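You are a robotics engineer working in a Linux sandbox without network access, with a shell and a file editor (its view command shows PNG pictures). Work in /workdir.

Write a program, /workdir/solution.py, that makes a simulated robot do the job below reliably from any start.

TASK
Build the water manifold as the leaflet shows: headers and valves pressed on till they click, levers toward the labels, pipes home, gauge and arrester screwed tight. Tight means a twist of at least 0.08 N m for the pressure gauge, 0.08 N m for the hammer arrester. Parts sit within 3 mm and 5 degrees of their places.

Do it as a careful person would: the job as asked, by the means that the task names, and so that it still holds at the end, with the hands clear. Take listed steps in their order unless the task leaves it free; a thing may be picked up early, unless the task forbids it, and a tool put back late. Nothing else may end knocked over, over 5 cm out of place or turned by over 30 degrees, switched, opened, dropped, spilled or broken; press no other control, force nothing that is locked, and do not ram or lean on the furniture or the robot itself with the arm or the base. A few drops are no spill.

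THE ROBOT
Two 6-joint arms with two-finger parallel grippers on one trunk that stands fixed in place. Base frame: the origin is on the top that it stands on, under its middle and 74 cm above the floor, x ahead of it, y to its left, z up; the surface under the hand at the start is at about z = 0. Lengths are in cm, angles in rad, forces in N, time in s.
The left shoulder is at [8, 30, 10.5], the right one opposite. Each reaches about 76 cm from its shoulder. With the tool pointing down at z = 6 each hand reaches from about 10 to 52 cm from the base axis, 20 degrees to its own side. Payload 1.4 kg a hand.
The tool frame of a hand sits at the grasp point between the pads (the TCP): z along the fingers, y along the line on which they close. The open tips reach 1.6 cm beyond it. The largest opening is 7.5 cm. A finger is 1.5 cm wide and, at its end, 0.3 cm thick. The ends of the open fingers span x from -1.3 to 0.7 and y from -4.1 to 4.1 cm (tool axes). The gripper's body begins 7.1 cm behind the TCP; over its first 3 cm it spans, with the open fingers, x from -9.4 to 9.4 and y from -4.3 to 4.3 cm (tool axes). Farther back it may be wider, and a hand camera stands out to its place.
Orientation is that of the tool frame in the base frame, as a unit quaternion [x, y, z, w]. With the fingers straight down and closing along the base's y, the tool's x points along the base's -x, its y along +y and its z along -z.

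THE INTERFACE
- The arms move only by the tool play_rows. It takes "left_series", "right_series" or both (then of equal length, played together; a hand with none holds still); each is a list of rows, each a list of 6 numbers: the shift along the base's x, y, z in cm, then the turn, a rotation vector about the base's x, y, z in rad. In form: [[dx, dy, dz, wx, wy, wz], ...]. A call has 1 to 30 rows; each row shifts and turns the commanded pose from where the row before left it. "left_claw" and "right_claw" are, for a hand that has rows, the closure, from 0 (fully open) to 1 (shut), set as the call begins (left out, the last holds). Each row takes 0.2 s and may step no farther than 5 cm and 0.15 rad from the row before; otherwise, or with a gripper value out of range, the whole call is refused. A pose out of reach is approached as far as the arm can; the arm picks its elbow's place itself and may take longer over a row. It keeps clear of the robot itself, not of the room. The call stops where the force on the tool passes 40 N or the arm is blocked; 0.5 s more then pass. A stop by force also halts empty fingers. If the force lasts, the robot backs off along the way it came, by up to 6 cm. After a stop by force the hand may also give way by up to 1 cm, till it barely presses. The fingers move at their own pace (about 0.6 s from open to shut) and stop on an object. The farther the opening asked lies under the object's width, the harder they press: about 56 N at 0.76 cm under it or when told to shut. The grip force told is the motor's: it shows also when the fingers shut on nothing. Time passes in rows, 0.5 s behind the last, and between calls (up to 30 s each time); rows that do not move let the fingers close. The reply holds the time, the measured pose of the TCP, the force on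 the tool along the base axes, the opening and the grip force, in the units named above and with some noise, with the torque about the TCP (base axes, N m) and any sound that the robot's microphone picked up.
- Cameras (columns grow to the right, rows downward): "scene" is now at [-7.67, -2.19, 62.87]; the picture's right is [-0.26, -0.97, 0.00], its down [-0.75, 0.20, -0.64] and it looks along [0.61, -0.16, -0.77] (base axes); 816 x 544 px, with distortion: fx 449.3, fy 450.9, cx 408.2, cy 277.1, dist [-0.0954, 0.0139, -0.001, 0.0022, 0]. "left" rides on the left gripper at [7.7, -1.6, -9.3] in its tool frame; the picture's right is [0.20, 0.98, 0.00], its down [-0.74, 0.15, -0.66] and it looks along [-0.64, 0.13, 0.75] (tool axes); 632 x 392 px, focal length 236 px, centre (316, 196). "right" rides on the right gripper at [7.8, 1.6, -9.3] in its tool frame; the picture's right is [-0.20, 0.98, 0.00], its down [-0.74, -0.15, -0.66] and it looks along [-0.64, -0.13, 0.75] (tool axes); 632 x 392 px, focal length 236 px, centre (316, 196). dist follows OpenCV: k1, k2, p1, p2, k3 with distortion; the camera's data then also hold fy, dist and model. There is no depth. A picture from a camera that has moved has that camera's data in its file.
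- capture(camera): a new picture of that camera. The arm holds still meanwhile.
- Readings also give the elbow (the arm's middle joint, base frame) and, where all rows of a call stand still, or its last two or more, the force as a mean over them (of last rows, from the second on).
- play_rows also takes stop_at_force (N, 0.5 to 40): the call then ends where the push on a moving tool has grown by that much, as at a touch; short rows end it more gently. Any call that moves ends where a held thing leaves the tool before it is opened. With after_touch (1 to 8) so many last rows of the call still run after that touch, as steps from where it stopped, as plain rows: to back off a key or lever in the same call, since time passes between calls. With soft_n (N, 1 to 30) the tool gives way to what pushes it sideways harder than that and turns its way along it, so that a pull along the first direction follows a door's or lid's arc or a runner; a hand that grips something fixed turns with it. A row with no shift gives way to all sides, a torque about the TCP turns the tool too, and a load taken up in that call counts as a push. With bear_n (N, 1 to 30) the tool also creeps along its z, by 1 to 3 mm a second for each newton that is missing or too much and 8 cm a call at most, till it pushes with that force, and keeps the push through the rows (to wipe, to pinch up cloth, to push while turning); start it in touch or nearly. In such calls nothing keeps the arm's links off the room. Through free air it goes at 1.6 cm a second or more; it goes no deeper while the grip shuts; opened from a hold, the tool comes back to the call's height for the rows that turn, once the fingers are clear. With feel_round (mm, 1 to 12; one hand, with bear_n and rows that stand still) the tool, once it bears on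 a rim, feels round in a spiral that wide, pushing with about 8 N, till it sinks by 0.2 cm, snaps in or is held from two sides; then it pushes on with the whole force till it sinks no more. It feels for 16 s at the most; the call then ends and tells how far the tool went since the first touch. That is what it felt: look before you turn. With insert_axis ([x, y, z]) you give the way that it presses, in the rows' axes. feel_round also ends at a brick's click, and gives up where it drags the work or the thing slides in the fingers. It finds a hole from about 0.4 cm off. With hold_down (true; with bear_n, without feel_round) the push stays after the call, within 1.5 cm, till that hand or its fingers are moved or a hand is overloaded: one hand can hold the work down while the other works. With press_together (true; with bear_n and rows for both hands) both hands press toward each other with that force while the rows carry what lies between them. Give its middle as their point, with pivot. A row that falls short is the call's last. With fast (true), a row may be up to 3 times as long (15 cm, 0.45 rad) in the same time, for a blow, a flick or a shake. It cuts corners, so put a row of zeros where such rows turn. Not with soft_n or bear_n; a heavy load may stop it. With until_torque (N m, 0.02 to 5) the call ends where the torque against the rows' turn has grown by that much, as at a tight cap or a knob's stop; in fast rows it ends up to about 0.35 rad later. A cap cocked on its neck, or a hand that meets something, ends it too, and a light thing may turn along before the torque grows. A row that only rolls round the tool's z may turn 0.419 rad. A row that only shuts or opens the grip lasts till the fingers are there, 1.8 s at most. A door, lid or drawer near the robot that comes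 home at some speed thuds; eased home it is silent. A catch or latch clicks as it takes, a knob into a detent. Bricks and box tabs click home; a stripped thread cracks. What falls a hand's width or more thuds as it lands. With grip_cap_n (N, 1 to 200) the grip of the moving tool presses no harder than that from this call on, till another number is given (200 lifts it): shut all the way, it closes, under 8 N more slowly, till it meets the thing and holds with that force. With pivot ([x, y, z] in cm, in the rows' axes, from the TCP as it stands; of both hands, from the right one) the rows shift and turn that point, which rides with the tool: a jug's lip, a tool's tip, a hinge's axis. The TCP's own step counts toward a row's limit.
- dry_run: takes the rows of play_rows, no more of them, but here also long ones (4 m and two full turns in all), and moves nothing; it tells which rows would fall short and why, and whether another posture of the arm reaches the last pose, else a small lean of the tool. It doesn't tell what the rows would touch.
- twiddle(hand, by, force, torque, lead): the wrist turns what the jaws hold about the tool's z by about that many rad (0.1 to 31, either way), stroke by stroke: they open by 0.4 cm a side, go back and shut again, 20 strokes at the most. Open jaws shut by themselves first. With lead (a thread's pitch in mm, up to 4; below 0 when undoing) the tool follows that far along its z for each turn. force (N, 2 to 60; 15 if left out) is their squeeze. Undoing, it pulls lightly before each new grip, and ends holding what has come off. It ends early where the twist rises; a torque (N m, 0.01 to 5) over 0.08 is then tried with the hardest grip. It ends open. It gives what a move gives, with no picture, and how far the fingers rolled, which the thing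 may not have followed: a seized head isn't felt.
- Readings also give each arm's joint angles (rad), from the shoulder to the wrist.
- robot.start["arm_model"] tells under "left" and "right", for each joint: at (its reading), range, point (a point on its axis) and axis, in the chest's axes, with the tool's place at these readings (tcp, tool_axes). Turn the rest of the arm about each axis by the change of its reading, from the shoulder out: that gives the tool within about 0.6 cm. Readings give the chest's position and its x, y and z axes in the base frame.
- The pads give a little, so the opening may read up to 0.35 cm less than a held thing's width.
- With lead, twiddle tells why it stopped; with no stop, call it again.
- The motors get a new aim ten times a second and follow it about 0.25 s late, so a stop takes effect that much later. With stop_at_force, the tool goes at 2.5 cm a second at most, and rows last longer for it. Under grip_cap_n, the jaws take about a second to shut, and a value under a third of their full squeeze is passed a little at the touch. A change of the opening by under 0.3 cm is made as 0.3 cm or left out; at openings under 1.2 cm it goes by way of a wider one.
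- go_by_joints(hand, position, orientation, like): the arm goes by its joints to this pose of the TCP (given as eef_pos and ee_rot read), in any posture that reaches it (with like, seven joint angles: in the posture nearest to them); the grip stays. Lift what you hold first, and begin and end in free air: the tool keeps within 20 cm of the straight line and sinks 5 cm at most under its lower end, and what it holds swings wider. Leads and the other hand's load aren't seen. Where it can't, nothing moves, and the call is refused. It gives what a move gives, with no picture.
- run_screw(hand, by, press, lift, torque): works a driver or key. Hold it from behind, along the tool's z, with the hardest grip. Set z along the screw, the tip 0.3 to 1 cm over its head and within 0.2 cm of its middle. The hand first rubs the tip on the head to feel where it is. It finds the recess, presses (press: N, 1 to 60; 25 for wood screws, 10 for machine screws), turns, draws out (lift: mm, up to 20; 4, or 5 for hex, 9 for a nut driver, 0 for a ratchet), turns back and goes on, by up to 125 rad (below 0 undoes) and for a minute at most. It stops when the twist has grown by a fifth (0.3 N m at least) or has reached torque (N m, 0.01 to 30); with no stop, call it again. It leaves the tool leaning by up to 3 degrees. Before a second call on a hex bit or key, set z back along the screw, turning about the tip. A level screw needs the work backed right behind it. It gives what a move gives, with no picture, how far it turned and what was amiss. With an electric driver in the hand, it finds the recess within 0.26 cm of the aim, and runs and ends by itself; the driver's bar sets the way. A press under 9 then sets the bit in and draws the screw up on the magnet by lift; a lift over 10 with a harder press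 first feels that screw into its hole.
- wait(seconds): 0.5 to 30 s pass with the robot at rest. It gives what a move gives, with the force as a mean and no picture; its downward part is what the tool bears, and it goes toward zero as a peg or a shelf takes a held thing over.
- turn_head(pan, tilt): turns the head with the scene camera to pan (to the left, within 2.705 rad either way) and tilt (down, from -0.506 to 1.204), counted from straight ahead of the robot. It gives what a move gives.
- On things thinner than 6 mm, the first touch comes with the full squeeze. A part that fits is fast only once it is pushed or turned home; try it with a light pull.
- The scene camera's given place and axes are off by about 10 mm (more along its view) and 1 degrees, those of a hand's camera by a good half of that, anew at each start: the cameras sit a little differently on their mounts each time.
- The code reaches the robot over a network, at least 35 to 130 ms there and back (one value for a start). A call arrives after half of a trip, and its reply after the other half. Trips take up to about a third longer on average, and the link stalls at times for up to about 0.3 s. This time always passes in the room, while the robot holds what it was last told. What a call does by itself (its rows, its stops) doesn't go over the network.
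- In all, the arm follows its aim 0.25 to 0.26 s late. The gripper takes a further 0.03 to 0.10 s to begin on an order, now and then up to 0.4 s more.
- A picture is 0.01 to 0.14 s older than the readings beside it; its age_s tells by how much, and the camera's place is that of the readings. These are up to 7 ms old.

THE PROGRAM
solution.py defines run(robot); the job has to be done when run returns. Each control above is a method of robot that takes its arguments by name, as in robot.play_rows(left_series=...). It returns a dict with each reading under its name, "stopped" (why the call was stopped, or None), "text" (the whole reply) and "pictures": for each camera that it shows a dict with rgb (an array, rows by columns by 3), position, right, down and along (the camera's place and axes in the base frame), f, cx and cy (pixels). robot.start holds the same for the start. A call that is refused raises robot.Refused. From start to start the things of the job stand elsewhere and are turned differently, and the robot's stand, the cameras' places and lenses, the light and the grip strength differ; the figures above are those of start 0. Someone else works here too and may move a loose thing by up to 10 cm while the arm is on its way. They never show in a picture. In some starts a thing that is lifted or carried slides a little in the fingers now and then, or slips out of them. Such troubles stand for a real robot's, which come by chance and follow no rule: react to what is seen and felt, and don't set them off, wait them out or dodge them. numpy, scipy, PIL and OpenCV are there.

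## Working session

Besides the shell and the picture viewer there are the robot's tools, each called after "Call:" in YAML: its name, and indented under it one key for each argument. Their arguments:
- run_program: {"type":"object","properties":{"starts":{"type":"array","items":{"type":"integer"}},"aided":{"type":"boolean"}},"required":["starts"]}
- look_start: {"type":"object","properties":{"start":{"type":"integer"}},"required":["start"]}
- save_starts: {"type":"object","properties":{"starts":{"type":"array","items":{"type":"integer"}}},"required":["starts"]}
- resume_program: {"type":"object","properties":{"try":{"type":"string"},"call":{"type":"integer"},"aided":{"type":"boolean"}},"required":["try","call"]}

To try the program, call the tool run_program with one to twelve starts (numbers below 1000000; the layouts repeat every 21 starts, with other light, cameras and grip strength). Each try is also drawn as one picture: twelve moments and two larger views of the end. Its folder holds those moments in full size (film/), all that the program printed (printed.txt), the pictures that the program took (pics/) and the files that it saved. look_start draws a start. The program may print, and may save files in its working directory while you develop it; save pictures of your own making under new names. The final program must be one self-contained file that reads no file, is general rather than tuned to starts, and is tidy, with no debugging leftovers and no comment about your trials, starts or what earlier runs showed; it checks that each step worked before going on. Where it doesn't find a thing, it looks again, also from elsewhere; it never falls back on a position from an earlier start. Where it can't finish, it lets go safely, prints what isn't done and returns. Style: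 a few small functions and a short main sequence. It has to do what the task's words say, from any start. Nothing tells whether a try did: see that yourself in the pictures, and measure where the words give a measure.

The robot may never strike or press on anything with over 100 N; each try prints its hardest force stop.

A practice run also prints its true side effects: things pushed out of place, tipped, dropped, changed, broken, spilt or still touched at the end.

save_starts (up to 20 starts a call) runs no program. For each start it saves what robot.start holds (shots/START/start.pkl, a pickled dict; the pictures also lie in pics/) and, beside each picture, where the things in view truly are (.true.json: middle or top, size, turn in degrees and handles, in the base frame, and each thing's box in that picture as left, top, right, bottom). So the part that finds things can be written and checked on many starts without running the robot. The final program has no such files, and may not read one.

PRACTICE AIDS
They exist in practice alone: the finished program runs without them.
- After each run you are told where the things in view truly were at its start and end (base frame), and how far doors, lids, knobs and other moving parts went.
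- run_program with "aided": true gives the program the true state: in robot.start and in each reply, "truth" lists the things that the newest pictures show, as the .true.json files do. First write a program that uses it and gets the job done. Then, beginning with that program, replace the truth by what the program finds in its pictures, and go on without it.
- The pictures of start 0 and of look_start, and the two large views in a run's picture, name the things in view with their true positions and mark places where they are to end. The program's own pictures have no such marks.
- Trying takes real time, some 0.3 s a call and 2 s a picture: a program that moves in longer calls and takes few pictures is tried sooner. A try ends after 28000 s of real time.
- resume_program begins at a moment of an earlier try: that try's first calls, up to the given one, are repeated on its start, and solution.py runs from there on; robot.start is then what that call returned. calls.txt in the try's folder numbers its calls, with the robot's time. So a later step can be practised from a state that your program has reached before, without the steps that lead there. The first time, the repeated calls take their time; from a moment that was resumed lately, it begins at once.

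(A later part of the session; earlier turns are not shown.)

```bash
cd /workdir; cat src/60_bench* src/70_plan*
```

```text
# ---------------------------------------------------------------- the bench

KINDS = (COLD, HOT, GAUGE, ARRESTER, BLUE_VALVE, RED_VALVE, BLUE_PIPE, RED_PIPE, WHITE_PIPE)
TABLE = Body([(WOOD, box((0, 58), (-65, 45), (-3, 0)))])


class Bench:
    """The robot, and what is known of the things before it."""

    def __init__(self, robot):
        self.robot, self.arms = robot, [Arm(robot, hand) for hand in SIDE]
        self.plate, self.built = None, PLATE.body
        self.mounted, self.loose = [], []
        self.looks = []  # the postures and spots of the close looks since the last grip
        self.vacated = []  # places from which parts had to be taken away
        self.slack = {}  # nuts that are on their studs but not tight, and how far each has been turned

    def fixed(self):
        return [(body, self.plate) for body in (*FIXTURES, PLATE.body)] + [(p.kind.body, self.plate @ p.T) for p in self.mounted]

    def add(self, part):
        """Notes a part as mounted; its pose is in the plate's frame. Plate, headers and valves are the landmark."""
        self.mounted.append(part)
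        self.built = joined([p for p in self.mounted if not p.kind.round])

    def done(self, seat):
        return seat in self.mounted and seat not in self.slack

    def needs(self, kind):
        return sum(seat.kind is kind and seat not in self.mounted for seat in SEATS)

    def misses(self, kind):
        return sum(part.kind is kind for part in self.loose) < self.needs(kind)

    def before_landmark(self):
        return [(p.kind.body, self.plate @ p.T) for p in self.mounted if p.kind.round] + [
            (p.kind.body, p.T) for p in self.loose]

    def things(self, without=None):
        return self.fixed() + [(part.kind.body, part.T) for part in self.loose if part is not without]

    def obstacles(self, arm):
        """All that an arm may run into."""
        other = self.arms[arm is self.arms[0]]
        return self.things() + other.shape(other.q) + TRUNK

    def without(self, parts):
        """The bench as it would be without some of the loose parts."""
        other = copy(self)
        other.loose = [part for part in self.loose if part not in parts]
        return other

    def ground(self, pts):
        """The height of the table, board or plate under points."""
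        x, y, _ = abs(apply(inv(self.plate), pts)).T
        return np.select([(x < 10) & (y < 18), (x < 17.5) & (y < 44)], [PLATE_TOP, BOARD_TOP], 0.0)

    def on_table(self, pts):
        x, y, _ = apply(inv(self.plate), pts).T
        return (x > -36) & (x < 36) & (abs(y) < 58)


def joined(parts):
    return Body(PLATE.body.solids + [(colour, apply(p.T, pts)) for p in parts for colour, pts in p.kind.body.solids])


def head_picture(bench):
    return View(bench.robot.capture(camera="scene")["pictures"]["scene"])


def find_plate(bench):
    """Finds the mounting plate, turning the head if need be. It lies level, which the picture is put right by."""
    for pan in (None, 0.0, -0.6, 0.6):
        if pan is not None:
            bench.robot.turn_head(pan=pan, tilt=0.9)
        view = head_picture(bench).balance([(TABLE, HERE)])
        arms = [piece for arm in bench.arms for piece in arm.shape(arm.q)]
        rough = suspects(view, [PLATE], arms, lambda p: 0 * p[:, 0] + PLATE_TOP - 0.4, lambda p: TABLE.gap(p) < 4, 3)
        for part in sorted((f.part for f in weigh(view, rough, arms)), key=lambda p: -p.match)[:1]:
            seen = fit(view, PLATE.body, part.T, arms, (2, 2, 2, 0.03, 0.03, 0.1))
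            if seen.match > 0.6:
                eye = view.T[:3, 3]
                T = turn(np.cross(seen.T[:3, 2], EZ), eye) @ seen.T
                bench.plate = frame(np.r_[T[:2, 3], PLATE_TOP], EZ, T[:3, 0])
                return
    raise Setback("the mounting plate can't be found")


def head_view(bench):
    """A picture from the head, placed by the plate in it, and the arms that are in the way."""
    arms = [piece for arm in bench.arms for piece in arm.shape(arm.q)]
    view = head_picture(bench).balance(bench.fixed() + arms)
    seen = track(view, bench.built, bench.plate, arms + bench.before_landmark(), (1.5, 1.5, 1.5, 0.03, 0.03, 0.03))
    if seen.match > 0.45:
        view.T = bench.plate @ inv(seen.T) @ view.T
    return view, arms


def hand_view(bench, arm):
    """A picture from a hand, placed by the arm's pose, and the fingers and load that are in the way."""
    view = arm.capture()
    view.T = arm.pose @ arm.mount
    hand = [(finger_body(round(arm.width, 2)), arm.pose)] + arm.load(arm.pose)
    return view.balance(bench.things() + hand), hand


def update(bench, view, hidden, region, lost=None):
    """Brings the list of loose parts up to date with a picture, within a region. Pipes are looked for in their rack
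    and where they were last seen, unless their kind is the lost one."""
    blockers = bench.fixed() + hidden
    racked = [Part(kind, bench.plate @ shift(hole)) for kind in KINDS if kind.family == "pipe" for hole in RACK_HOLES]
    hints = [part for part in bench.loose + racked if in_sight(view, part, blockers) > 0.5]
    unseen = [part for part in bench.loose if part not in hints]
    others = blockers + [(part.kind.body, part.T) for part in unseen]
    kinds = [kind for kind in KINDS if bench.needs(kind) and (kind.family != "pipe" or kind is lost)]
    found = recognise(view, hints + suspects(view, kinds, others, bench.ground, bench.on_table), others)
    found = [replace(part, T=grounded(bench, view, part)) for part in found if bench.needs(part.kind) and region(part.place)
             and in_sight(view, part, blockers) > 0.4 and not any(overlap(part, other) for other in unseen)]

    def clearer(new):
        return next((old for old in bench.loose if twins(old, new) and not new.sure and old.match > new.match + 0.1), new)

    def gone(part):
        screens = blockers + [(p.kind.body, p.T) for p in found if p.kind.family != part.kind.family]
        return any(overlap(part, new) or twins(part, new) for new in found) or (
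            region(part.place) and in_sight(view, part, screens) > 0.7 and (
                norm(part.place - view.T[:3, 3]) < 27 or colour_match(view, part, blockers).agreement < 0.3))

    found = list(dict.fromkeys(map(clearer, found)))
    bench.loose = found + [part for part in bench.loose if not gone(part)]
    return found


def drooped(kind, T):
    """A part's pose; for a lying valve with its lever on the ground, which a picture from above hardly tells."""
    if kind.family == "valve" and abs(T[2, 2]) < 0.25 and abs(T[2, 0]) < 0.37:
        return T @ turn(np.sign(T[2, 1]) * (DROOP - np.arcsin(T[2, 0])) * EZ)
    return T


def grounded(bench, view, part):
    """A part's pose, moved along the line of sight until it touches what it rests on."""
    T = drooped(part.kind, part.T)
    corners, ray = apply(T, part.kind.body.verts), unit(part.place - view.T[:3, 3])
    height = (corners[:, 2] - bench.ground(corners + 0.15 * (part.place - corners))).min()
    return shift(ray * height / max(-ray[2], 0.5)) @ T if abs(height) < 0.7 else T


def in_sight(view, part, blockers):
    """The share of a part that a picture should show."""
    pts = apply(part.T, core_points(part.kind)[0])
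    uv = view.project(pts)
    return np.mean(view.inside(uv) & (view.cast(blockers, uv)[0] > apply(inv(view.T), pts)[:, 2] - 0.5))


# ---------------------------------------------------------------- getting about

def room(arm, q, obstacles, enough):
    return clearance(arm.shape(q, 2), obstacles, enough)


def raised(arm, q, height):
    """A posture like q with the hand higher up; it draws back and leans out where it has to."""
    T = arm.pose_at(q)
    inward = unit(np.r_[6, -30 * SIDE[arm.hand], T[2, 3]] - T[:3, 3])
    postures = arm.posture_for(np.array([shift(height * EZ + back * inward) @ T for back in range(0, 30, 2)]))
    postures = postures[postures[:, 2] > FORE_BEND + 0.4]
    return np.clip(postures[0], Q_LOW + 0.05, Q_HIGH - 0.05) if len(postures) else q


def shortfall(arm, route, obstacles, limit):
    """By how much a route comes closer to things than it should; near its ends it may come closer."""
    steps = [np.linspace(a, b, 2 + int(abs(b - a).max() / 0.06))[1:] for a, b in zip(route, route[1:])]
    postures, worst = np.vstack(steps), 0.0
    ends = [(q, room(arm, q, obstacles, 2.5)) for q in (route[0], route[-1])]
    for q in postures[np.argsort(abs(np.arange(len(postures)) - len(postures) / 2))]:
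        need = min(2.5, *(gap - 0.4 + 7 * abs(q - end).max() for end, gap in ends))
        worst = max(worst, need - room(arm, q, obstacles, need))
        if worst >= limit:
            break
    return worst


def travel(bench, arm, goal):
    """Takes an arm to a posture along the lowest route that is clear; it may be narrower where none was before."""
    def climb(q, height):
        return [q, *(raised(arm, q, step) for step in range(height, 0, -6)[::-1])]

    refusals = sum(norm(q - goal) < 0.2 for q in arm.shunned)
    obstacles, best, least = bench.obstacles(arm), None, min(1.5 + 0.3 * refusals, 2.7)
    for a, b in ((0, 0), (4, 4), (0, 7), (7, 0), (8, 8), (13, 5), (5, 13), (13, 13), (19, 19), (26, 26)):
        route = climb(arm.q, a) + climb(goal, b)[::-1]
        short = shortfall(arm, route, obstacles, least)
        if short < least:
            best, least = route, short
        if least < 0.01:
            break
    arm.shunned.append(goal)
    if best is None:
        raise Setback("no clear way for the %s arm" % arm.hand)
    arm.follow(best[1:])
    if abs(arm.q - goal).max() > 0.06:
        arm.relax()
        arm.follow([goal])
    arm.shunned.pop()


def park(bench, arm):
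    if abs(arm.q - PARKED[arm.hand]).max() > 0.1:
        travel(bench, arm, PARKED[arm.hand])


def viewpoints(arm, target, offset):
    """Postures that have a target at an offset in the tool's frame, with how far from upright the camera sees it."""
    leans = [np.zeros(3)] + [tilt * DEG * rot(k * 45 * DEG * EZ)[0] for tilt in (20, 40, 55) for k in range(8)]
    attitudes = np.array([rot(lean) @ rot(k * 30 * DEG * EZ) @ DOWN for lean in leans for k in range(12)])
    poses = pose(attitudes, target) @ inv(shift(offset))
    postures, eyes = arm.posture_for(poses), (poses @ arm.mount)[:, :3, 3] - target
    ok = leeway(postures) > 0.1
    return postures[ok], np.arccos(eyes[ok, 2] / norm(eyes[ok], axis=1))


def learn_mount(bench, arm):
    """Finds how the hand's camera really sits, from the open fingers in its picture."""
    view, fingers = arm.capture(), Body(finger_body(round(arm.width, 2)).solids[:6])
    view.balance([(body, inv(arm.pose) @ T) for body, T in bench.fixed()] + [(fingers, HERE)])
    palm = [(Body(finger_body(round(arm.width, 2)).solids[6:]), HERE)]
    fits = [fit(view, fingers, HERE, palm, (1, 1, 1, 0.005, 0.005, 0.005), (16, 10, 6, 4, 3, 2, 2), start=shift(p))
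            for p in ((0, 0, 0), (0.6, 0, -0.6), (-0.6, 0, 0.6), (0, 0, -1))]
    best = max(fits, key=lambda f: f.match)
    arm.finger_mount = arm.mount = inv(best.T) @ arm.mount
    return best.match


def learn_arm(bench, arm, count=7):
    """Looks at the plate from several postures to learn where the hand really is."""
    targets = apply(bench.plate, [(-3, y - 5 * SIDE[arm.hand], 0) for y in (-5, 5)])
    postures = np.vstack([q[slant < 60 * DEG] for q, slant in (viewpoints(arm, p, (-1, 0, 16)) for p in targets)])
    postures = postures[(leeway(postures) > 0.2) & (abs(postures[:, 5]) < 1.6)]
    obstacles, sightings, tried = bench.obstacles(arm), [], []
    while len(sightings) < count:
        if len(tried) > 2 * count or not len(postures):
            raise Setback("the %s hand's camera can't make out the plate" % arm.hand)
        novelty = np.min([norm((postures - q) * (2, 2, 2, 1, 1, 0.5), axis=1) for q in tried], 0) if tried else 0
        k = np.argmax(novelty - 0.15 * norm(postures - arm.q, axis=1))
        goal, postures = postures[k], np.delete(postures, k, 0)
        if room(arm, goal, obstacles, 4.5) < 4.5:
            continue
        tried.append(goal)
        try:
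            travel(bench, arm, goal)
        except Setback:
            continue
        view, hand = hand_view(bench, arm)
        others = hand + bench.before_landmark()
        rough = track(view, bench.built, bench.plate, others, (3, 3, 3, 0.1, 0.1, 0.1), 50 if len(sightings) < 3 else 20)
        seen = fit(view, bench.built, rough.T, others, (3, 3, 3, 0.1, 0.1, 0.1), pivot=bench.plate[:3, 3])
        if seen.match > 0.55 and seen.count > 100:
            doubt = np.linalg.inv(seen.info + 1e-3 * np.eye(6)) + np.diag([0.12] * 3 + [0.006] * 3) ** 2
            sightings.append(SimpleNamespace(q=arm.q, plate=bench.plate, seen=inv(view.T) @ seen.T,
                                             weight=np.linalg.inv(np.linalg.cholesky(doubt))))
            calibrate(arm, sightings)


# ---------------------------------------------------------------- choosing grips

LIFT, PLAY = 4.0, 0.3  # how far above a grip the hand starts; the least play between an open finger and a part
EYE = np.array([7.7, 0, -9.3])  # about where a hand's camera sits
SPINS = np.array([turn(k * 30 * DEG * EZ) for k in range(12)])


class Relief:
    """A scene as seen from above: at each level, how far each cell is from anything that reaches higher."""
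    CORNER, CELL, SIZE = np.array([-8, -76, -0.15], np.float32), np.float32([0.2, 0.2, 0.15]), np.array([380, 680, 150])

    def __init__(self, scene):
        self.heights = np.zeros(self.SIZE[:2], np.float32)
        for body, T in scene:
            corners = self.cells(apply(T, body.verts))
            patch = tuple(slice(lo, hi + 1) for lo, hi in zip(corners.min(0)[:2], corners.max(0)[:2]))
            xy = self.CORNER[:2] + self.CELL[:2] * (np.moveaxis(np.mgrid[patch], 0, -1).reshape(-1, 2) + 0.5)
            eye = np.r_[xy.mean(0), 3000]
            far, _ = body.cast(apply(inv(T), eye), (np.c_[xy, 0 * xy[:, 0]] - eye) / 3000 @ T[:3, :3])
            self.heights[patch] = np.maximum(self.heights[patch], (3000 - far).reshape(self.heights[patch].shape))
        levels = self.CORNER[2] + self.CELL[2] * (np.arange(self.SIZE[2]) + 0.2)
        self.free = np.stack([np.float16(np.minimum(cv2.distanceTransform(np.uint8(self.heights < z), cv2.DIST_L2, 5), 50))
                              for z in levels], -1)

    def cells(self, pts):
        return np.clip((np.float32(pts) - self.CORNER) / self.CELL, 0, self.SIZE - 1).astype(np.int32)

    def room(self, pts):
        """How far these points could move sideways before meeting something."""
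        return (self.free[tuple(np.moveaxis(self.cells(pts), -1, 0))] - 0.5) * self.CELL[0]


def handles(kind):
    """Where a kind may be gripped: middle, closing line, width, cost, and whether it can be fitted by that grip."""
    def line(bearing):
        return rot(bearing * DEG * EZ)[:, 0]

    if kind.family == "header":
        outlets, middle = (4, -8.6) if kind is COLD else (2, -3.2)
        along = np.arange(0, 1 - PITCH * outlets, -PITCH / 2)
        return [*(((0, y, 1.6), EX, 2.8, 0.15 * abs(y - middle), abs(y - middle) < 3.5) for y in along),
                *(((0, y, 1.6), EZ, 2.8, 0.5 + 0.15 * abs(y - middle), False) for y in along[1::2]),
                *(((0, y, 4.6), EY, 1.56, 0.5 + 0.15 * abs(y - middle), False) for y in along[::2])]
    if kind.family == "valve":
        return [((0, 0, 5.4), EY, 2.32, 0, True), ((0, 0, 3.4), EZ, 6.8, 2.5, False),
                *(((0, 0, 5.4), line(b), 2.32, 0.5, False) for b in (60, 120)),
                *(((0, 0, z), line(b), 2.32, cost, False) for z, cost in ((0.7, 1.5), (1.5, 0.8)) for b in (13, 50, 90, 130, 167)),
                *(((-0.53, -0.01 * b, z), line(b), 3.42, cost + abs(b) / 20 - 0.5, False) for b in (-25, -10, 10, 25)
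                  for z, cost in ((3.0, 0.4), (3.9, 0), (4.9, 0), (5.9, 0.8)))]
    return {"gauge": [((0, 0, 3.5), EY, 5.0, 0, True), ((0, 0, 0.65), EY, 1.95, 0.6, False), ((0, 1.5, 3.5), EZ, 2.2, 1, False)],
            "arrester": [((0, 0, z), EY, 2.48, cost, z > 4) for z, cost in ((3.2, 0.4), (4.8, 0), (6.6, 0.1))],
            "pipe": [((0, 0, z), EY, 1.6, cost, z > 5) for z, cost in ((4, 0.2), (5.6, 0), (7.4, 0.1))]}[kind.family]


@lru_cache(None)
def hand_points(width):
    """Points all over a hand, closest together at the fingertips."""
    body = hand_body(round(width + 2 * PLAY, 2))
    grid = np.mgrid[-9:9.1:1.8, -5.4:5.5:1.8, -6.5:-15:-1.8].reshape(3, -1).T
    kept = [*body.verts[:48]]
    for p in np.vstack([body.verts, body.wire, grid[body.gap(grid) < 0]]):
        if norm(np.array(kept) - p, axis=1).min() > 0.8 - 0.12 * p[2]:
            kept.append(p)
    return np.float32(np.unique(kept, axis=0))


@dataclass
class Grip:
    """A way to hold a part: the tool's pose in the part's frame, and the handle's middle and width. doubt is what
    it costs to fit the part by this grip."""
    T: np.ndarray
    middle: tuple
    width: float
    cost: float
    doubt: float


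@lru_cache(None)
def grips(kind):
    """All the grips on a kind, in one list for each width."""
    found = {}
    for (middle, line, width, cost, fits), flip, lean, (depth, extra) in product(
            handles(kind), (1, -1), range(-180, 180, 9), ((-0.4, 0), (0.3, 0.3), (0.7, 0.5), (1.05, 1.2))):
        y = flip * line
        z = rot(lean * DEG * y) @ (EX if line is EZ else -EZ)
        T = frame(middle - depth * z, z, np.cross(y, z))
        sight = angle(T[:3, :3] @ EYE, EZ) / DEG
        poorly_seen = 8 * (sight < 25) + 1.5 * (sight > 66) if kind.family in ("pipe", "arrester") else 0
        if kind.body.gap(apply(T, hand_points(width)), 0.2).min() > 0.12:
            grip = Grip(T, middle, width, cost + extra, poorly_seen if fits and abs(lean) <= 45 else np.inf)
            found.setdefault(width, []).append(grip)
    return list(found.values())


def placed(poses, pts):
    return pts @ np.float32(poses[:, :3, :3].transpose(0, 2, 1)) + np.float32(poses[:, None, :3, 3])


@lru_cache(999)
def handy_grips(kind, group, up):
    """Which grips of a group come from above and slide onto the part freely, when 'up' in its frame points up;
    and which of these wouldn't if the hand were a little off."""
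    def free(tools):
        ok = np.arange(len(tools))
        for height in (0.8, 1.7, 2.8, LIFT):
            pts = placed(inv(R) @ backed(tools[ok], height), hand_points(some[0].width))
            ok = ok[kind.body.gap(pts.reshape(-1, 3), 0.2).reshape(pts.shape[:2]).min(1) > 0.1]
        return np.isin(np.arange(len(tools)), ok)

    some, R = grips(kind)[group], inv(frame((0, 0, 0), up, np.array([0.3, 0.5, 0.1])))
    tools = R @ np.array([grip.T for grip in some])
    handy = np.nonzero((tools[:, 2, 2] < -np.cos(64 * DEG)) & (abs(tools[:, 2, 1]) < 0.6))[0]
    handy = handy[free(tools[handy])]
    return handy, ~(free(tools[handy] @ shift(0.5 * EX)) & free(tools[handy] @ shift(-0.5 * EX)))


def same_poses(part):
    """The poses that a part can't be told apart in."""
    flips = [HERE, turn(np.pi * EX, part.kind.body.mid)] if part.kind.family == "pipe" else [HERE]
    return [part.T @ flip @ spin for flip in flips for spin in (SPINS if part.kind.round else [HERE])]


def resting_places(bench, relief, part, makeshifts, aside):
    """Poses, with their costs, in which a part may be put down: on free and level spots, at hand or else aside. As a
    last resort it may be let go of just above such a spot, in one of the makeshift (turn, height) ways."""
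    spots = apply(bench.plate, [(x, y, 0) for x in (-22, -13.7, -7, -1.5, 4, 10) for y in range(-40, 51, 5)])
    spots[:, 2] = bench.ground(spots)
    costs = 0.15 * np.maximum(8 - relief.room(spots + EZ), 0) + 0.01 * norm(spots - part.place, axis=1)
    weight, middle = (0.06, (-7, 27, 0)) if aside else (0.02, (-12, -4, 0))
    costs += weight * norm(spots - apply(bench.plate, middle), axis=1)
    costs += sum(3 * (norm((spots - place)[:, :2], axis=1) < 8) for place in bench.vacated)
    rests = [(R, 0, 0.5 * (R is not UPRIGHT)) for R in part.kind.rests if not any(R is shaky for shaky in SHAKY)]
    rests += [(pose(R), height, 70 + 10 * height) for R, height in makeshifts]
    body, found, used = part.kind.body, [], []
    for k in np.argsort(costs):
        if len(found) < 66 * max(len(rests), 3) and sum(norm(spots[k] - spot) < 9 for spot in used) < 2:
            before = len(found)
            for (R, height, extra), spin in product(rests, SPINS):
                foot = np.r_[apply(R, body.mid)[:2], apply(R, body.verts)[:, 2].min() - height]
                T = shift(spots[k]) @ spin @ shift(-foot) @ R
                pts = apply(T, body.wire[::7]) * (1, 1, 0) + (spots[k, 2] + 0.3) * EZ
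                if relief.room(pts).min() > 1.5 and (bench.ground(pts + 0.1 * (pts - spots[k])) == spots[k, 2]).all():
                    found.append((T, costs[k] + extra))
            used += [spots[k]] * (len(found) > before)
    return found


def elbow_room(arm, postures, hand):
    """How far a hand's points keep from its own upper arm and the stand, as the robot itself reckons it."""
    tools, (shoulder, elbow, *_) = links(arm.hand, postures)
    pts, along = placed(tools, hand), (elbow - shoulder)[:, None] / UPPER
    t = np.clip(((pts - shoulder[:, None]) * along).sum(2), 0, UPPER)
    upper = norm(pts - shoulder[:, None] - t[..., None] * along, axis=2) - np.interp(t, (1, 5), (5.0, 4.0))
    stand = [body.gap(pts.reshape(-1, 3), 0).reshape(t.shape) - 1 for body, _ in TRUNK[1:3]]
    return np.min([upper, *stand], (0, 2))


def grip_costs(arm, relief, tools, width, least_leeway):
    """What each of these tool poses costs an arm, and how much wider than the part the fingers may open there."""
    cost, slack = np.full(len(tools), np.inf), np.zeros(len(tools))
    at, above = arm.posture_for(tools), arm.posture_for(backed(tools, LIFT))
    spare = np.minimum(leeway(at), leeway(above) + 0.03)
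    ok = np.nonzero((spare > least_leeway) & (tools[:, 2, 2] < -np.cos(64 * DEG)) & (abs(tools[:, 2, 1]) < 0.6))[0]
    wrist = apply(arm.base, np.stack(links(arm.hand, at[ok] + arm.bias)[1][2:], 1))
    ok, hand = ok[relief.room(wrist - 5.2 * EZ).min(1) > 4.7], hand_points(width)
    margin = np.clip(-0.08 * hand[:, 2], 0, 0.7)
    for some in (slice(None, None, 7), slice(None)):
        room = (relief.room(placed(tools[ok], hand[some]) - margin[some, None] * np.float32(EZ)) - margin[some]).min(1)
        ok, room = ok[room > 0.1], room[room > 0.1]
    reach = norm(tools[ok, :2, 3] - (6, -30 * SIDE[arm.hand]), axis=1)
    cramp, near = np.zeros(len(ok)), reach < 25
    cramp[near] = np.maximum(3 - elbow_room(arm, at[ok][near], hand), 0)
    stretch = np.maximum(reach - 50, 0) / 4 + 8 * np.maximum(FORE_BEND + 0.7 - above[ok, 2], 0)
    slack[ok] = 2 * PLAY + np.clip(room - PLAY, 0, 1.4)
    cost[ok] = (5 * np.maximum(0.25 - spare[ok], 0) + stretch + 0.5 * cramp ** 2 + 99 * (cramp > 3.8)
                + 1 / np.minimum(room + PLAY, 2) + sum(np.maximum(2 - 4 * norm(above[ok] - q, axis=1), 0) for q in arm.shunned))
    cost += 0.6 * (np.arccos(np.clip(-tools[:, 2, 2], -1, 1)) / (45 * DEG)) ** 2 + 3 * tools[:, 2, 1] ** 2
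    return np.where(cost < 99, cost, np.inf), slack


def check_pose(bench, arm, tool, planned, width, part=None):
    """Makes sure that a tool pose, corrected from a planned one, is still within reach and clear of things."""
    change = step_between(planned, tool)
    if norm(change[:3]) > 0.7 or norm(change[3:]) > 0.08 or leeway(arm.posture_for(backed(tool, LIFT))) < -0.05:
        relief = Relief(bench.things(part)[1:] + TRUNK)
        if np.isinf(grip_costs(arm, relief, shift(0.2 * EZ) @ tool[None], width, -0.01)[0][0]):
            raise Setback("there is no room for the %s hand" % arm.hand)


def plan(bench, part, seat, holder=None):
    """The first move of the best way to get a part to its seat, by as many as three grips; None if there is none.
    With no seat it ends at a resting place. With a holder it begins with that arm's grip, and ends wherever it can."""
    kind, relief = part.kind, Relief(bench.things(part)[1:] + TRUNK)
    starts = [part.T] if holder else same_poses(part)
    ends = same_poses(Part(kind, bench.plate @ seat.T))[:len(SPINS)] if seat else []
    makeshifts = [(part.T[:3, :3], 0.2), (part.T[:3, :3], 1)] if holder or not seat else []
    makeshifts += [(DOWN @ holder.held.T[:3, :3], 2)] if holder else []
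    places = [(T, 0) for T in starts] + resting_places(bench, relief, part, makeshifts, not seat) + [(T, 0) for T in ends]
    number = np.arange(len(places))
    is_start, is_end = number < len(starts), number >= len(places) - len(ends)
    groups = [(arm, some, k) for arm in bench.arms for k, some in enumerate(grips(kind))]
    groups += [(holder, [replace(holder.grip, T=inv(holder.held.T))], None)] if holder else []
    ways, tables = [(arm, grip) for arm, some, _ in groups for grip in some], []
    for arm, some, k in groups:
        tools, table = np.array([grip.T for grip in some]), np.full((2, len(places), len(some)), np.inf, np.float32)
        for p, (T, extra) in enumerate(places):
            handy, snug = ([0], 0) if k is None else handy_grips(kind, k, tuple(T[2, :3].round(2)))
            least = (0.07 if is_start[p] or is_end[p] else 0.15) / (2 if k is None else 1)
            table[:, p, handy] = grip_costs(arm, relief, shift(-0.25 * is_end[p] * EZ) @ T @ tools[handy], some[0].width, least)
            table[0, p, handy] += extra / 2 + snug
        tables.append(table)
    cost, slack = np.concatenate(tables, 2)
    cost += [grip.cost / 2 for _, grip in ways]
    cost[is_end] += [grip.doubt for _, grip in ways]
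    cost[is_start] = np.where(cost[is_start] < 13, cost[is_start], np.inf)
    if holder:
        cost[0], cost[0, -1] = np.inf, 0
    moves = cheapest_moves(cost, is_start, np.where(is_end, 0, np.where(is_start | bool(seat and not holder), np.inf, 50)))
    for a, g, b in moves:
        arm, grip = ways[g]
        width, release = np.minimum(grip.width + slack[[a, b], g], OPEN).tolist()
        return SimpleNamespace(arm=arm, grip=grip, start=places[a][0], goal=places[b][0], final=is_end[b], width=width,
                               release=release, cost=cost[a, g], steps=len(moves))


def cheapest_moves(cost, is_start, finish):
    """The cheapest chain of (place, grip, next place); cost has a row for each place, and finish is the cost of ending there."""
    onward, tables = finish, []
    for _ in range(3):
        by_grip = (cost[np.isfinite(onward)] + onward[np.isfinite(onward), None]).min(0)
        tables.append((onward, by_grip))
        from_place = (cost + by_grip).min(1) + 2
        onward = np.where(is_start, np.inf, np.minimum(finish, from_place))
    place, moves = np.argmin(np.where(is_start, from_place, np.inf)), []
    left = from_place[place] if is_start[place] else np.inf
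    while left < finish[place]:
        onward, by_grip = tables.pop()
        grip = np.argmin(cost[place] + by_grip)
        moves.append((place, grip, np.argmin(cost[:, grip] + onward)))
        place = moves[-1][2]
        left = onward[place]
    return moves
```

```bash
cd /workdir; cat src/80_steps* src/90_main*
```

```text
# ---------------------------------------------------------------- looking for parts

LOOKOUTS = [(x, y, 0.2) for x, ys in ((-16, (-4, -24, -44)), (7, (-44, -26, -4, 18, 38)), (-16, (38, 18))) for y in ys]


def anywhere(point):
    return True


def take_turn(bench, arm):
    park(bench, bench.arms[arm is bench.arms[0]])


def survey(bench, lost=None):
    for arm in bench.arms:
        park(bench, arm)
    update(bench, *head_view(bench), anywhere, lost)


def lookout(bench, arm, spot, distance):
    """A posture with a clear sight of a spot, and unlike those tried lately; None if the arm has none."""
    options, obstacles = [], bench.obstacles(arm)
    for extra, offset in ((0, (-1, 0, 0)), (0.3, (-1, 0, 4)), (0.4, (4, 0, -1)), (0.4, (-7, 0, -2)), (0.6, (0, 9, -2)), (0.6, (0, -9, -2))):
        postures, slant = viewpoints(arm, spot, distance * EZ + offset)
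        tried = sum(np.maximum(0.8 - norm(postures - q, axis=1), 0) for q in [q for q, _ in bench.looks] + arm.shunned)
        options += zip(extra + slant + tried + 0.2 * norm(postures - arm.q, axis=1), postures)
    screens = [(body, T) for body, T in bench.things() if body.gap(apply(inv(T), [spot]))[0] > 0.5]
    for _, q in sorted(options, key=lambda option: option[0]):
        eye = (arm.pose_at(q) @ arm.mount)[:3, 3]
        if (elbow_room(arm, q[None], hand_points(OPEN)) > 0.8 and room(arm, q, obstacles, 2.5) >= 2.5 and
                all(body.cast(apply(inv(T), eye), (spot - eye)[None] @ T[:3, :3])[0] > 0.95 for body, T in screens)):
            return q


def inspect(bench, spot, lost=None, distance=12):
    """Looks at a spot from close by; from the head, if no hand can."""
    for arm in bench.arms[::-1 if spot[1] < -3 else 1]:
        take_turn(bench, arm)
        if arm.width < OPEN - 0.3:
            arm.set_width(OPEN)
        goal = lookout(bench, arm, spot, distance)
        if goal is not None:
            bench.looks.append((goal, spot))
            travel(bench, arm, goal)
            for part in update(bench, *hand_view(bench, arm), lambda point: norm((point - spot)[:2]) < distance + 3, lost):
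                part.sure &= norm((part.place - spot)[:2]) < 8
            return
    bench.looks.append((arm.q, spot))
    survey(bench, lost)


def search(bench, kinds, near=None):
    """Looks all over the table with the hands' cameras, until no part of these kinds is missing."""
    spots = list(apply(bench.plate, LOOKOUTS))
    if near is not None:
        spots = [near * (1, 1, 0) + 2 * EZ] + sorted(spots, key=lambda spot: norm(spot - near))
    for spot in spots:
        missing = [kind for kind in kinds if bench.misses(kind)]
        if not missing:
            return
        try:
            inspect(bench, spot, missing[0], 17)
        except Setback:
            continue


# ---------------------------------------------------------------- picking up and putting down

SLIPS = [np.array([shift((x, 0, z)) @ turn(a * DEG * EY) for x, z, a in product(
    np.arange(-1.2, 1.3, 0.2), np.arange(-1.2, 1.7, 0.2), angles)]) for angles in ((0,), range(-21, 22, 3))]


def spun(kind, T):
    """The poses to try for a part that is expected at T."""
    return [T @ turn(a * DEG * EZ) for a in ((0, 28, -28) if kind.body.spin else (0,))]


def locate(view, kind, T, others):
    fits = [track(view, kind.body, guess, others, (0.6, 0.6, 0.4, 0.03, 0.03, 0.1)) for guess in spun(kind, T)]
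    return max(fits, key=lambda f: f.match)


def check_before_grip(bench, arm, part, move):
    """Looks at a part from just above its grip, and corrects its pose."""
    view, hand = hand_view(bench, arm)
    others, handle = bench.things(part) + hand, shift(move.grip.middle)
    seen = locate(view, part.kind, move.start, others)
    seen.T = drooped(part.kind, seen.T)
    moved = step_between(move.start @ handle, seen.T @ handle)
    LOG("  pre", seen.match, moved[:3], moved[3:] / DEG)
    part.match, part.sure = seen.match, seen.match > 0.7
    if seen.match > 0.45:
        part.T = seen.T
    if seen.match < 0.45 or norm(moved[:3]) > 1.5 or norm(moved[3:]) > 0.25:
        raise Setback("the %s isn't where it was" % part.kind.name)
    for rival in recognise(view, [replace(part, sure=True)], others)[:1]:
        if rival.kind is not part.kind or norm(step_between(part.T, rival.T)[3:]) > 1:
            bench.loose[bench.loose.index(part)] = replace(rival, T=grounded(bench, view, rival))
            raise Setback("the %s isn't what it seemed" % part.kind.name)


def pick(bench, part, move):
    arm, grip = move.arm, move.grip
    take_turn(bench, arm)
    arm.set_width(move.width)
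    above, part.sure = arm.posture_for(backed(move.start @ grip.T, LIFT)), False
    travel(bench, arm, above)
    arm.shunned.append(above)
    bench.looks.clear()
    check_before_grip(bench, arm, part, move)
    tool = part.T @ grip.T
    check_pose(bench, arm, tool, move.start @ grip.T, grip.width, part)
    part.match, part.sure = 0.4, False
    arm.arrive(backed(tool, LIFT - 0.5))
    try:
        if arm.lower(tool) > 0.4:
            arm.play([arm.q])
        handle = apply(inv(arm.pose) @ part.T, grip.middle)
        if handle[2] > 1.45 or norm((arm.pose - tool)[:2, 3]) > 0.8:
            raise Setback("something is in the fingers' way")
        arm.set_width(0)
        if abs(arm.width - grip.width + 0.1) > 0.5:
            raise Setback("the fingers missed the %s" % part.kind.name)
    except Setback:
        let_go(arm, move.width)
        raise
    off = step_between(HERE, inv(arm.pose) @ tool)
    bench.loose.remove(part)
    arm.shunned.pop()
    arm.hold(Part(part.kind, shift(off[:3] * (1, 0, 1)) @ turn(off[4] * EY) @ inv(grip.T)),
             replace(grip, doubt=grip.doubt if handle[2] < 1.3 else np.inf))
    arm.slide(backed(arm.pose, LIFT))


def look_at_load(bench, arm):
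    """Sees how the part sits in the fingers now; it may have slid and turned between the pads. Returns the picture,
    the hand in it, and whether the part could be made out."""
    def merit(seen):
        slip = step_between(HERE, seen.T @ inv(arm.anchor))
        return seen.match * min(seen.count / 40, 1) - min(abs(slip[4]) * 2.3, 0.25) - 0.05 * norm(slip[:3])

    view, hand = hand_view(bench, arm)
    held, near, fingers, fits = arm.held, copy(view), [(hand[0][0], HERE)], []
    near.T = arm.mount
    for pitch in (0, 35, -35, 70, -70):
        guess = turn(pitch * DEG * EY) @ arm.anchor
        starts = spun(held.kind, guess) + [T for slips in SLIPS for T in likeliest(near, held.kind.body, guess, fingers, slips, 2)]
        fits += [fit(near, held.kind.body, T, fingers, (0.15, 0.03, 0.15, 0.015, 0.02, 0.03), pivot=np.zeros(3)) for T in starts]
        seen = max(fits, key=lambda f: merit(f) + 0.03 * (f is fits[0]))
        if seen.match > 0.45:
            break
    LOG("   load", [round(float(f.match), 2) for f in fits[:7]], len(fits), seen.match, seen.count, err(held.T, seen.T))
    if seen.match > 0.3:
        held.T, arm.anchor = seen.T, arm.anchor if seen is fits[0] else seen.T
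    return view, hand[:1] + arm.load(arm.pose), seen.match > 0.3 or fits[0].match > 0.24


def let_go(arm, width):
    arm.hold(None)
    arm.play([arm.q])
    arm.set_width(width)
    arm.slide(backed(arm.pose, LIFT))


def check_load(bench, arm, goal):
    """Makes sure that the held part can still be brought to a goal, as it sits in the fingers now."""
    check_pose(bench, arm, goal @ inv(arm.held.T), goal @ arm.grip.T, arm.grip.width)


def put_down(bench, arm, move):
    travel(bench, arm, arm.posture_for(backed(move.goal @ move.grip.T, LIFT)))
    *_, sure = look_at_load(bench, arm)
    check_load(bench, arm, move.goal)
    miss = arm.lower(shift(-0.1 * EZ) @ move.goal @ inv(arm.held.T), 1.0)
    bench.loose.append(Part(arm.held.kind, move.goal, 0.4, sure and miss < 1 and move.steps > 1))
    let_go(arm, move.release)


# ---------------------------------------------------------------- fitting parts

NUT_GRIPS = {GAUGE: (4.1, OPEN, 25), ARRESTER: (4.0, 5.2, 55)}  # the tool's height, the opening and the squeeze
ASKEW = 2.2 * DEG  # a lever that is farther round is put right
TIGHT = 0.16  # N m beyond the arm's own friction: twice what is asked


def drift(bench, view, hand):
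    """The move from where things are to where the arm, in its present posture, takes them to be."""
    seen = track(view, bench.built, bench.plate, hand + bench.before_landmark(), (0.3, 0.3, 0.3, 0.01, 0.01, 0.01), 12)
    return seen.T @ inv(bench.plate) if seen.match > 0.4 else HERE


def seating_pose(bench, arm, goal):
    """The tool's pose that would bring the held part to goal, going by one picture of both."""
    view, hand, sure = look_at_load(bench, arm)
    if not sure:
        raise Setback("the %s can't be made out in the fingers" % arm.held.kind.name)
    return drift(bench, view, hand) @ goal @ inv(arm.held.T)


def misfit(kind, T, goal):
    """How far a part is from a goal: sideways, upward and in its turn. For a header, the worse of its clips counts."""
    ends = [(0, 2.2, 0), (0, kind.body.lo[1] + 3.4, 0)] if kind.family == "header" else [(0, 0, 0)]
    off = apply(T, ends) - apply(goal, ends)
    return SimpleNamespace(aside=norm(off[:, :2], axis=1).max(), height=off[:, 2].max(), turn=norm(step_between(T, goal)[3:]))


def held_misfit(arm, tool):
    """How far the held part is from where it would be with the tool at a pose."""
    return misfit(arm.held.kind, arm.pose @ arm.held.T, tool @ arm.held.T)


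def line_up(bench, arm, goal):
    """Brings the held part to just above its seat; returns the tool's pose for the seated part."""
    gate = shift((ENTRY[arm.held.kind.family][0] + 0.5) * EZ)
    tool = seating_pose(bench, arm, goal)
    for k in range(6):
        check_load(bench, arm, goal)
        if k == 0:
            arm.slide(gate @ tool)
        arm.settle(gate @ tool, True, 1.2, 5)
        tool = seating_pose(bench, arm, goal)
        off = held_misfit(arm, gate @ tool)
        LOG("  lineup", off.aside, off.height, off.turn / DEG)
        if k and off.aside < 0.12 + 0.02 * k and abs(off.height) < 0.3 and off.turn < (1 + 0.2 * k) * DEG:
            break
    if off.aside > 0.4 or off.turn > 4 * DEG:
        raise Setback("the %s can't be lined up" % arm.held.kind.name)
    return tool


def insert(bench, arm, goal):
    """Lowers the held part onto its seat until it has entered. The camera is least sure of distances, so each new try
    is a little farther from it or nearer to it. Returns the tool's pose for the seated part."""
    rim, inside = ENTRY[arm.held.kind.family]
    heights = np.r_[np.linspace(rim + 0.3, rim - 0.6, 12), np.linspace(rim - 0.6, inside - 0.55, 4)]
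    step = unit((goal - arm.pose @ arm.mount)[:3, 3] * (1, 1, 0)) * (0.25 if arm.held.kind.family == "pipe" else 0.1)
    for number, k in enumerate((0, 1, -1, 2, 0, -2, 3)):
        tool = line_up(bench, arm, goal)
        arm.jiggle([shift(k * step + height * EZ) @ tool for height in heights])
        tool = seating_pose(bench, arm, goal)
        height = held_misfit(arm, tool).height
        LOG("  down", k, step, height, held_misfit(arm, tool).aside, held_misfit(arm, tool).turn / DEG)
        if height < inside:
            return shift(k * step) @ tool
        if number == 0 and height > rim:
            step = -step
        arm.slide(shift(0.8 * EZ) @ arm.pose)
    raise Setback("the %s didn't go in" % arm.held.kind.name)


def press_home(bench, arm, goal, tool):
    """Presses harder and harder until the held part has clicked, if it is one that does, and shows to be down."""
    silent = arm.held.kind.family == "pipe"
    arm.settle(tool, False, 1.0, 2, 5)
    for push in (10, 15, 20, 24, 28, 32, 35, 38, 41, 44):
        clicked = arm.clicked
        arm.settle(arm.pose, False, 1.0, 2, push)
        LOG("  press", push, held_misfit(arm, tool).height, held_misfit(arm, tool).aside, arm.reply[arm.hand + "_force"], arm.width)
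        if clicked or silent and push > 20:
            arm.play([arm.q])
            height = held_misfit(arm, seating_pose(bench, arm, goal)).height
            LOG("  unloaded", height, arm.reply[arm.hand + "_force"])
            if height < (0.5 + 0.05 * (push - 24) if silent else 0.45):
                return
    raise Setback("the %s didn't go home" % arm.held.kind.name)


def seen_on_seat(bench, arm, seat):
    """The pose in which a part shows at its seat; None if it can't be made out there."""
    view, hand = hand_view(bench, arm)
    body, home, off = seat.kind.body, bench.plate @ seat.T, drift(bench, view, hand)
    others = hand + [(other, T) for other, T in bench.things() if other is not body or norm(T - home) > 1e-6]
    fits = [fit(view, body, off @ home, others, (0.1, 0.1, 0.5, 0.02, 0.02, 0.05), start=shift(z * EZ) @ off @ home)
            for z in (0, 0.6, 1.2)]
    seen = max(fits, key=lambda f: f.match + 0.04 * (f is fits[0]))
    LOG("  seen", [round(float(f.match), 2) for f in fits], err(off @ home, seen.T))
    return inv(off) @ seen.T if seen.match > 0.4 else None


def swivel(bench, arm, seat, T, tool, width):
    """Turns a mounted valve, which shows at T, on its stub until its lever faces the label; tool is a grip on it."""
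    home = bench.plate @ seat.T
    for _ in range(4):
        twist = 0.0 if T is None else step_between(T, home)[5]
        if abs(twist) < ASKEW:
            return
        LOG("SWIVEL", twist / DEG)
        try:
            arm.arrive(backed(tool, LIFT - 0.5))
            arm.lower(tool)
            arm.set_width(0)
            arm.settle(turn((twist + 0.02 * np.sign(twist)) * EZ, home[:3, 3]) @ arm.pose, False, 1.0, 4)
        finally:
            let_go(arm, width)
        T = seen_on_seat(bench, arm, seat)
    print("The lever of a %s may be askew." % seat.kind.name)


def fit_on(bench, arm, move, seat):
    above = arm.posture_for(backed(move.goal @ move.grip.T, LIFT))
    travel(bench, arm, above)
    arm.clicked = False
    try:
        tool = insert(bench, arm, move.goal)
        if seat.kind not in NUT_GRIPS:
            press_home(bench, arm, move.goal, tool)
    except Setback:
        arm.play([arm.q])
        if not arm.clicked:
            arm.grip = replace(arm.grip, doubt=arm.grip.doubt + 6)
            arm.shunned.append(above)
            arm.slide(backed(arm.pose, LIFT))
            raise
    tool = arm.pose
    let_go(arm, move.release)
    T = seen_on_seat(bench, arm, seat)
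    if T is None and not arm.clicked:
        bench.loose.append(Part(seat.kind, move.goal, 0.4))
        raise Setback("the %s doesn't show on its seat" % seat.kind.name)
    if T is not None and misfit(seat.kind, T, move.goal).height > (0.9 if seat.kind in NUT_GRIPS else 0.55):
        bench.loose.append(Part(seat.kind, T, 0.4, True))
        raise Setback("the %s isn't home" % seat.kind.name)
    bench.add(seat)
    if seat.kind in NUT_GRIPS:
        bench.slack[seat] = 0.0
    if seat.kind.family == "valve":
        swivel(bench, arm, seat, T, tool, move.release)


def stroke(arm, T, lean):
    """The postures of the longest clockwise turn that an arm can make about a nut, gripping it at T."""
    postures = arm.posture_for(np.array([T @ turn(-a * EZ) @ pose(DOWN) @ turn(lean * EY) for a in np.arange(180) * 0.07]))
    ends = np.r_[-1, np.nonzero(leeway(postures) < 0.05)[0], len(postures)]
    k = np.diff(ends).argmax()
    return postures[ends[k] + 1:ends[k + 1]]


def twists(arm, segments, push):
    """Goes through the segments of a stroke, and gives the torque at the end of each."""
    for segment in segments:
        arm.follow(segment, 0.8, push)
        yield arm.reply[arm.hand + "_torque"][2]


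def turn_down(bench, arm, seat, postures):
    """Turns a nut stroke by stroke until it is tight. The grip is such that it slips on a nut that is well tight."""
    _, width, squeeze = NUT_GRIPS[seat.kind]
    segments = np.array_split(postures[1:], 1 + len(postures) // 11)
    go_round(arm, postures, 0)
    idle, firm = list(twists(arm, segments, 0)), 0
    LOG("  idle", idle)
    for _ in range(12):
        go_round(arm, postures, 0)
        arm.set_width(0, grip_cap_n=squeeze)
        if arm.width < 1.5:
            bench.mounted.remove(seat)
            del bench.slack[seat]
            raise Setback("the %s isn't on its stud" % seat.kind.name)
        for twist, friction, segment in zip(twists(arm, segments, 3.0), idle, segments):
            bench.slack[seat] += 0.07 * len(segment)
            firm = firm + 1 if twist > friction + TIGHT else 0
            LOG("  twist", twist, bench.slack[seat], arm.width)
            if firm == 2:
                return
        arm.play([arm.q])
        arm.set_width(width, grip_cap_n=200)
    raise Setback("the %s doesn't get tight" % seat.kind.name)


def way_in(arm, postures):
    """Tool poses that lead from above a nut, leaning if need be, to one of the postures of its stroke; and to which."""
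    for lean, k in product((0, 15, -15, 30, -30, 40, -40), range(len(postures))):
        T = arm.pose_at(postures[k])
        way = np.array([*(backed(T @ turn(lean * DEG * EY), height) for height in (7.5, 4, 0)), T])
        if leeway(arm.posture_for(way[:3])).min() > 0.15:
            return way, k
    raise Setback("the %s hand can't get at the nut" % arm.hand)


def go_round(arm, postures, k):
    """Goes along a stroke to its k-th posture."""
    now = np.argmin(norm(postures - arm.q, axis=1))
    arm.follow(postures[np.linspace(now, k, abs(now - k) + 1).round().astype(int)], 1.3)


def screw_tight(bench, seat):
    height, width, _ = NUT_GRIPS[seat.kind]
    T = bench.plate @ seat.T @ shift(height * EZ)
    options = [(stroke(arm, T, lean * DEG), arm, abs(lean)) for arm in bench.arms for lean in (0, 8, -8)]
    postures, arm, _ = max(options, key=lambda option: len(option[0]) - 2 * option[2])
    way, k = way_in(arm, postures)
    take_turn(bench, arm)
    arm.set_width(width)
    travel(bench, arm, arm.posture_for(way[0]))
    try:
        for T in way[2:]:
            arm.slide(T)
        turn_down(bench, arm, seat, postures)
    finally:
        arm.play([arm.q])
        arm.set_width(width, grip_cap_n=200)
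        go_round(arm, postures, k)
        for T in way[2::-2]:
            arm.slide(T)
    T = seen_on_seat(bench, arm, seat)
    if bench.slack[seat] < 4 * np.pi and (T is None or misfit(seat.kind, T, bench.plate @ seat.T).height > 0.3):
        raise Setback("the %s sticks before it is down" % seat.kind.name)
    del bench.slack[seat]


# ---------------------------------------------------------------- the job

def in_the_way(bench, part, seat, near):
    """The fewest of the near parts without which a part can get to a seat, or be put down; None if it never can."""
    if not plan(bench.without(near), part, seat):
        return None
    for other in near[::-1]:
        fewer = [p for p in near if p is not other]
        if plan(bench.without(fewer), part, seat):
            near = fewer
    return near


def make_room(bench, part, seat):
    """Sets aside what keeps a part from its seat: a neighbour, or else the awkwardly lying part itself."""
    def distance(other):
        return other.kind.body.gap(apply(inv(other.T), [part.place, apply(bench.plate, seat.place)]), 0).min()

    near = sorted((other for other in bench.loose if other is not part and distance(other) < 24), key=distance)[:10]
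    for goal in (seat, None):
        for other in in_the_way(bench, part, goal, near) or [part] * (goal is None):
            if not (other.sure or seen_enough(bench, other)):
                return inspect(bench, other.place)
            move = plan(bench, other, None)
            if move:
                bench.vacated.append(other.place)
                return pick(bench, other, move)
    part.sure, bench.looks = False, bench.looks[-2:]
    for arm in bench.arms:
        arm.shunned.clear()
    raise Setback("the %s can't be gripped" % part.kind.name)


def seen_enough(bench, part):
    return sum(norm(spot - part.place) < 4 for _, spot in bench.looks) >= 3


def fetch(bench, seats):
    """Picks up a part for one of the seats, or does what must come first: finding it, looking closer, making room."""
    missing = [kind for kind in seats if bench.misses(kind)]
    parts = [part for kind in seats for part in sorted(bench.loose[::-1], key=lambda p: not p.sure) if part.kind is kind]
    for part in parts:
        if not (part.sure or seen_enough(bench, part)):
            return inspect(bench, part.place, part.kind if part.kind in missing else None)
        move = plan(bench, part, seats[part.kind])
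        if move:
            return pick(bench, part, move)
    if parts:
        return make_room(bench, parts[0], seats[parts[0].kind])
    if len(bench.looks) > 3 * len(LOOKOUTS):
        raise Setback("the %s can't be found" % missing[0].name)
    survey(bench, missing[0])
    search(bench, missing)


def deliver(bench, arm, seat):
    """Fits the held part or puts it down; if it has slipped out, finds it again."""
    kind, place = arm.held.kind, apply(arm.pose, arm.held.place)
    arm.set_width(0)
    if arm.width < 0.8:
        LOG("DROPPED", place)
        let_go(arm, OPEN)
        return search(bench, [kind], place)
    if not look_at_load(bench, arm)[-1]:
        arm.grip = replace(arm.grip, doubt=np.inf)
    move = plan(bench, Part(kind, arm.pose @ arm.held.T), seat, arm)
    if not move:
        arm.shunned.clear()
        raise Setback("no place for the %s" % kind.name)
    arm.grip = move.grip
    return fit_on(bench, arm, move, seat) if move.final else put_down(bench, arm, move)


def advance(bench, step):
    """Does the next thing toward finishing a step of the leaflet; with no step, toward emptying the hands."""
    seats = {}
    for seat in step:
        if seat not in bench.mounted:
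            seats.setdefault(seat.kind, seat)
    for arm in bench.arms:
        if arm.held:
            return deliver(bench, arm, seats.get(arm.held.kind))
    if step:
        return screw_tight(bench, next(iter(bench.slack))) if bench.slack else fetch(bench, seats)


def keep_at(bench, action, finished, tries):
    """Repeats an action, whatever the setbacks, until the work is finished."""
    trouble = "it takes too many tries"
    for _ in range(tries):
        if finished():
            return
        try:
            action()
        except (Setback, bench.robot.Refused) as setback:
            LOG("SETBACK", setback)
            print("Trying again:", setback)
            trouble = setback
    if not finished():
        raise Setback(trouble)


def prepare(bench):
    """Finds the plate and the parts, and learns where the hands and their cameras really are."""
    find_plate(bench)
    update(bench, *head_view(bench), anywhere)
    for arm in bench.arms:
        learn_mount(bench, arm)
    survey(bench)
    for arm in bench.arms:
        take_turn(bench, arm)
        learn_arm(bench, arm)
    search(bench, KINDS)


def stand_clear(bench):
    """Puts down whatever is still held, and takes the hands away from the work."""
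    def clear():
        return not any(arm.held or abs(arm.q - PARKED[arm.hand]).max() > 0.1 for arm in bench.arms)

    def withdraw():
        advance(bench, [])
        for arm in bench.arms:
            park(bench, arm)

    keep_at(bench, withdraw, clear, 4)


def run(robot):
    bench = Bench(robot)
    try:
        try:
            prepare(bench)
            for step in STEPS:
                keep_at(bench, lambda: advance(bench, step), lambda: all(map(bench.done, step)), 50 + 14 * len(step))
        finally:
            if bench.plate is not None:
                stand_clear(bench)
    except (Setback, robot.Refused) as trouble:
        print("Stopped:", trouble)
    left = [seat.kind.name for seat in SEATS if not bench.done(seat)]
    print("Not done: " + ", ".join(left) if left else "The manifold is built.")
```

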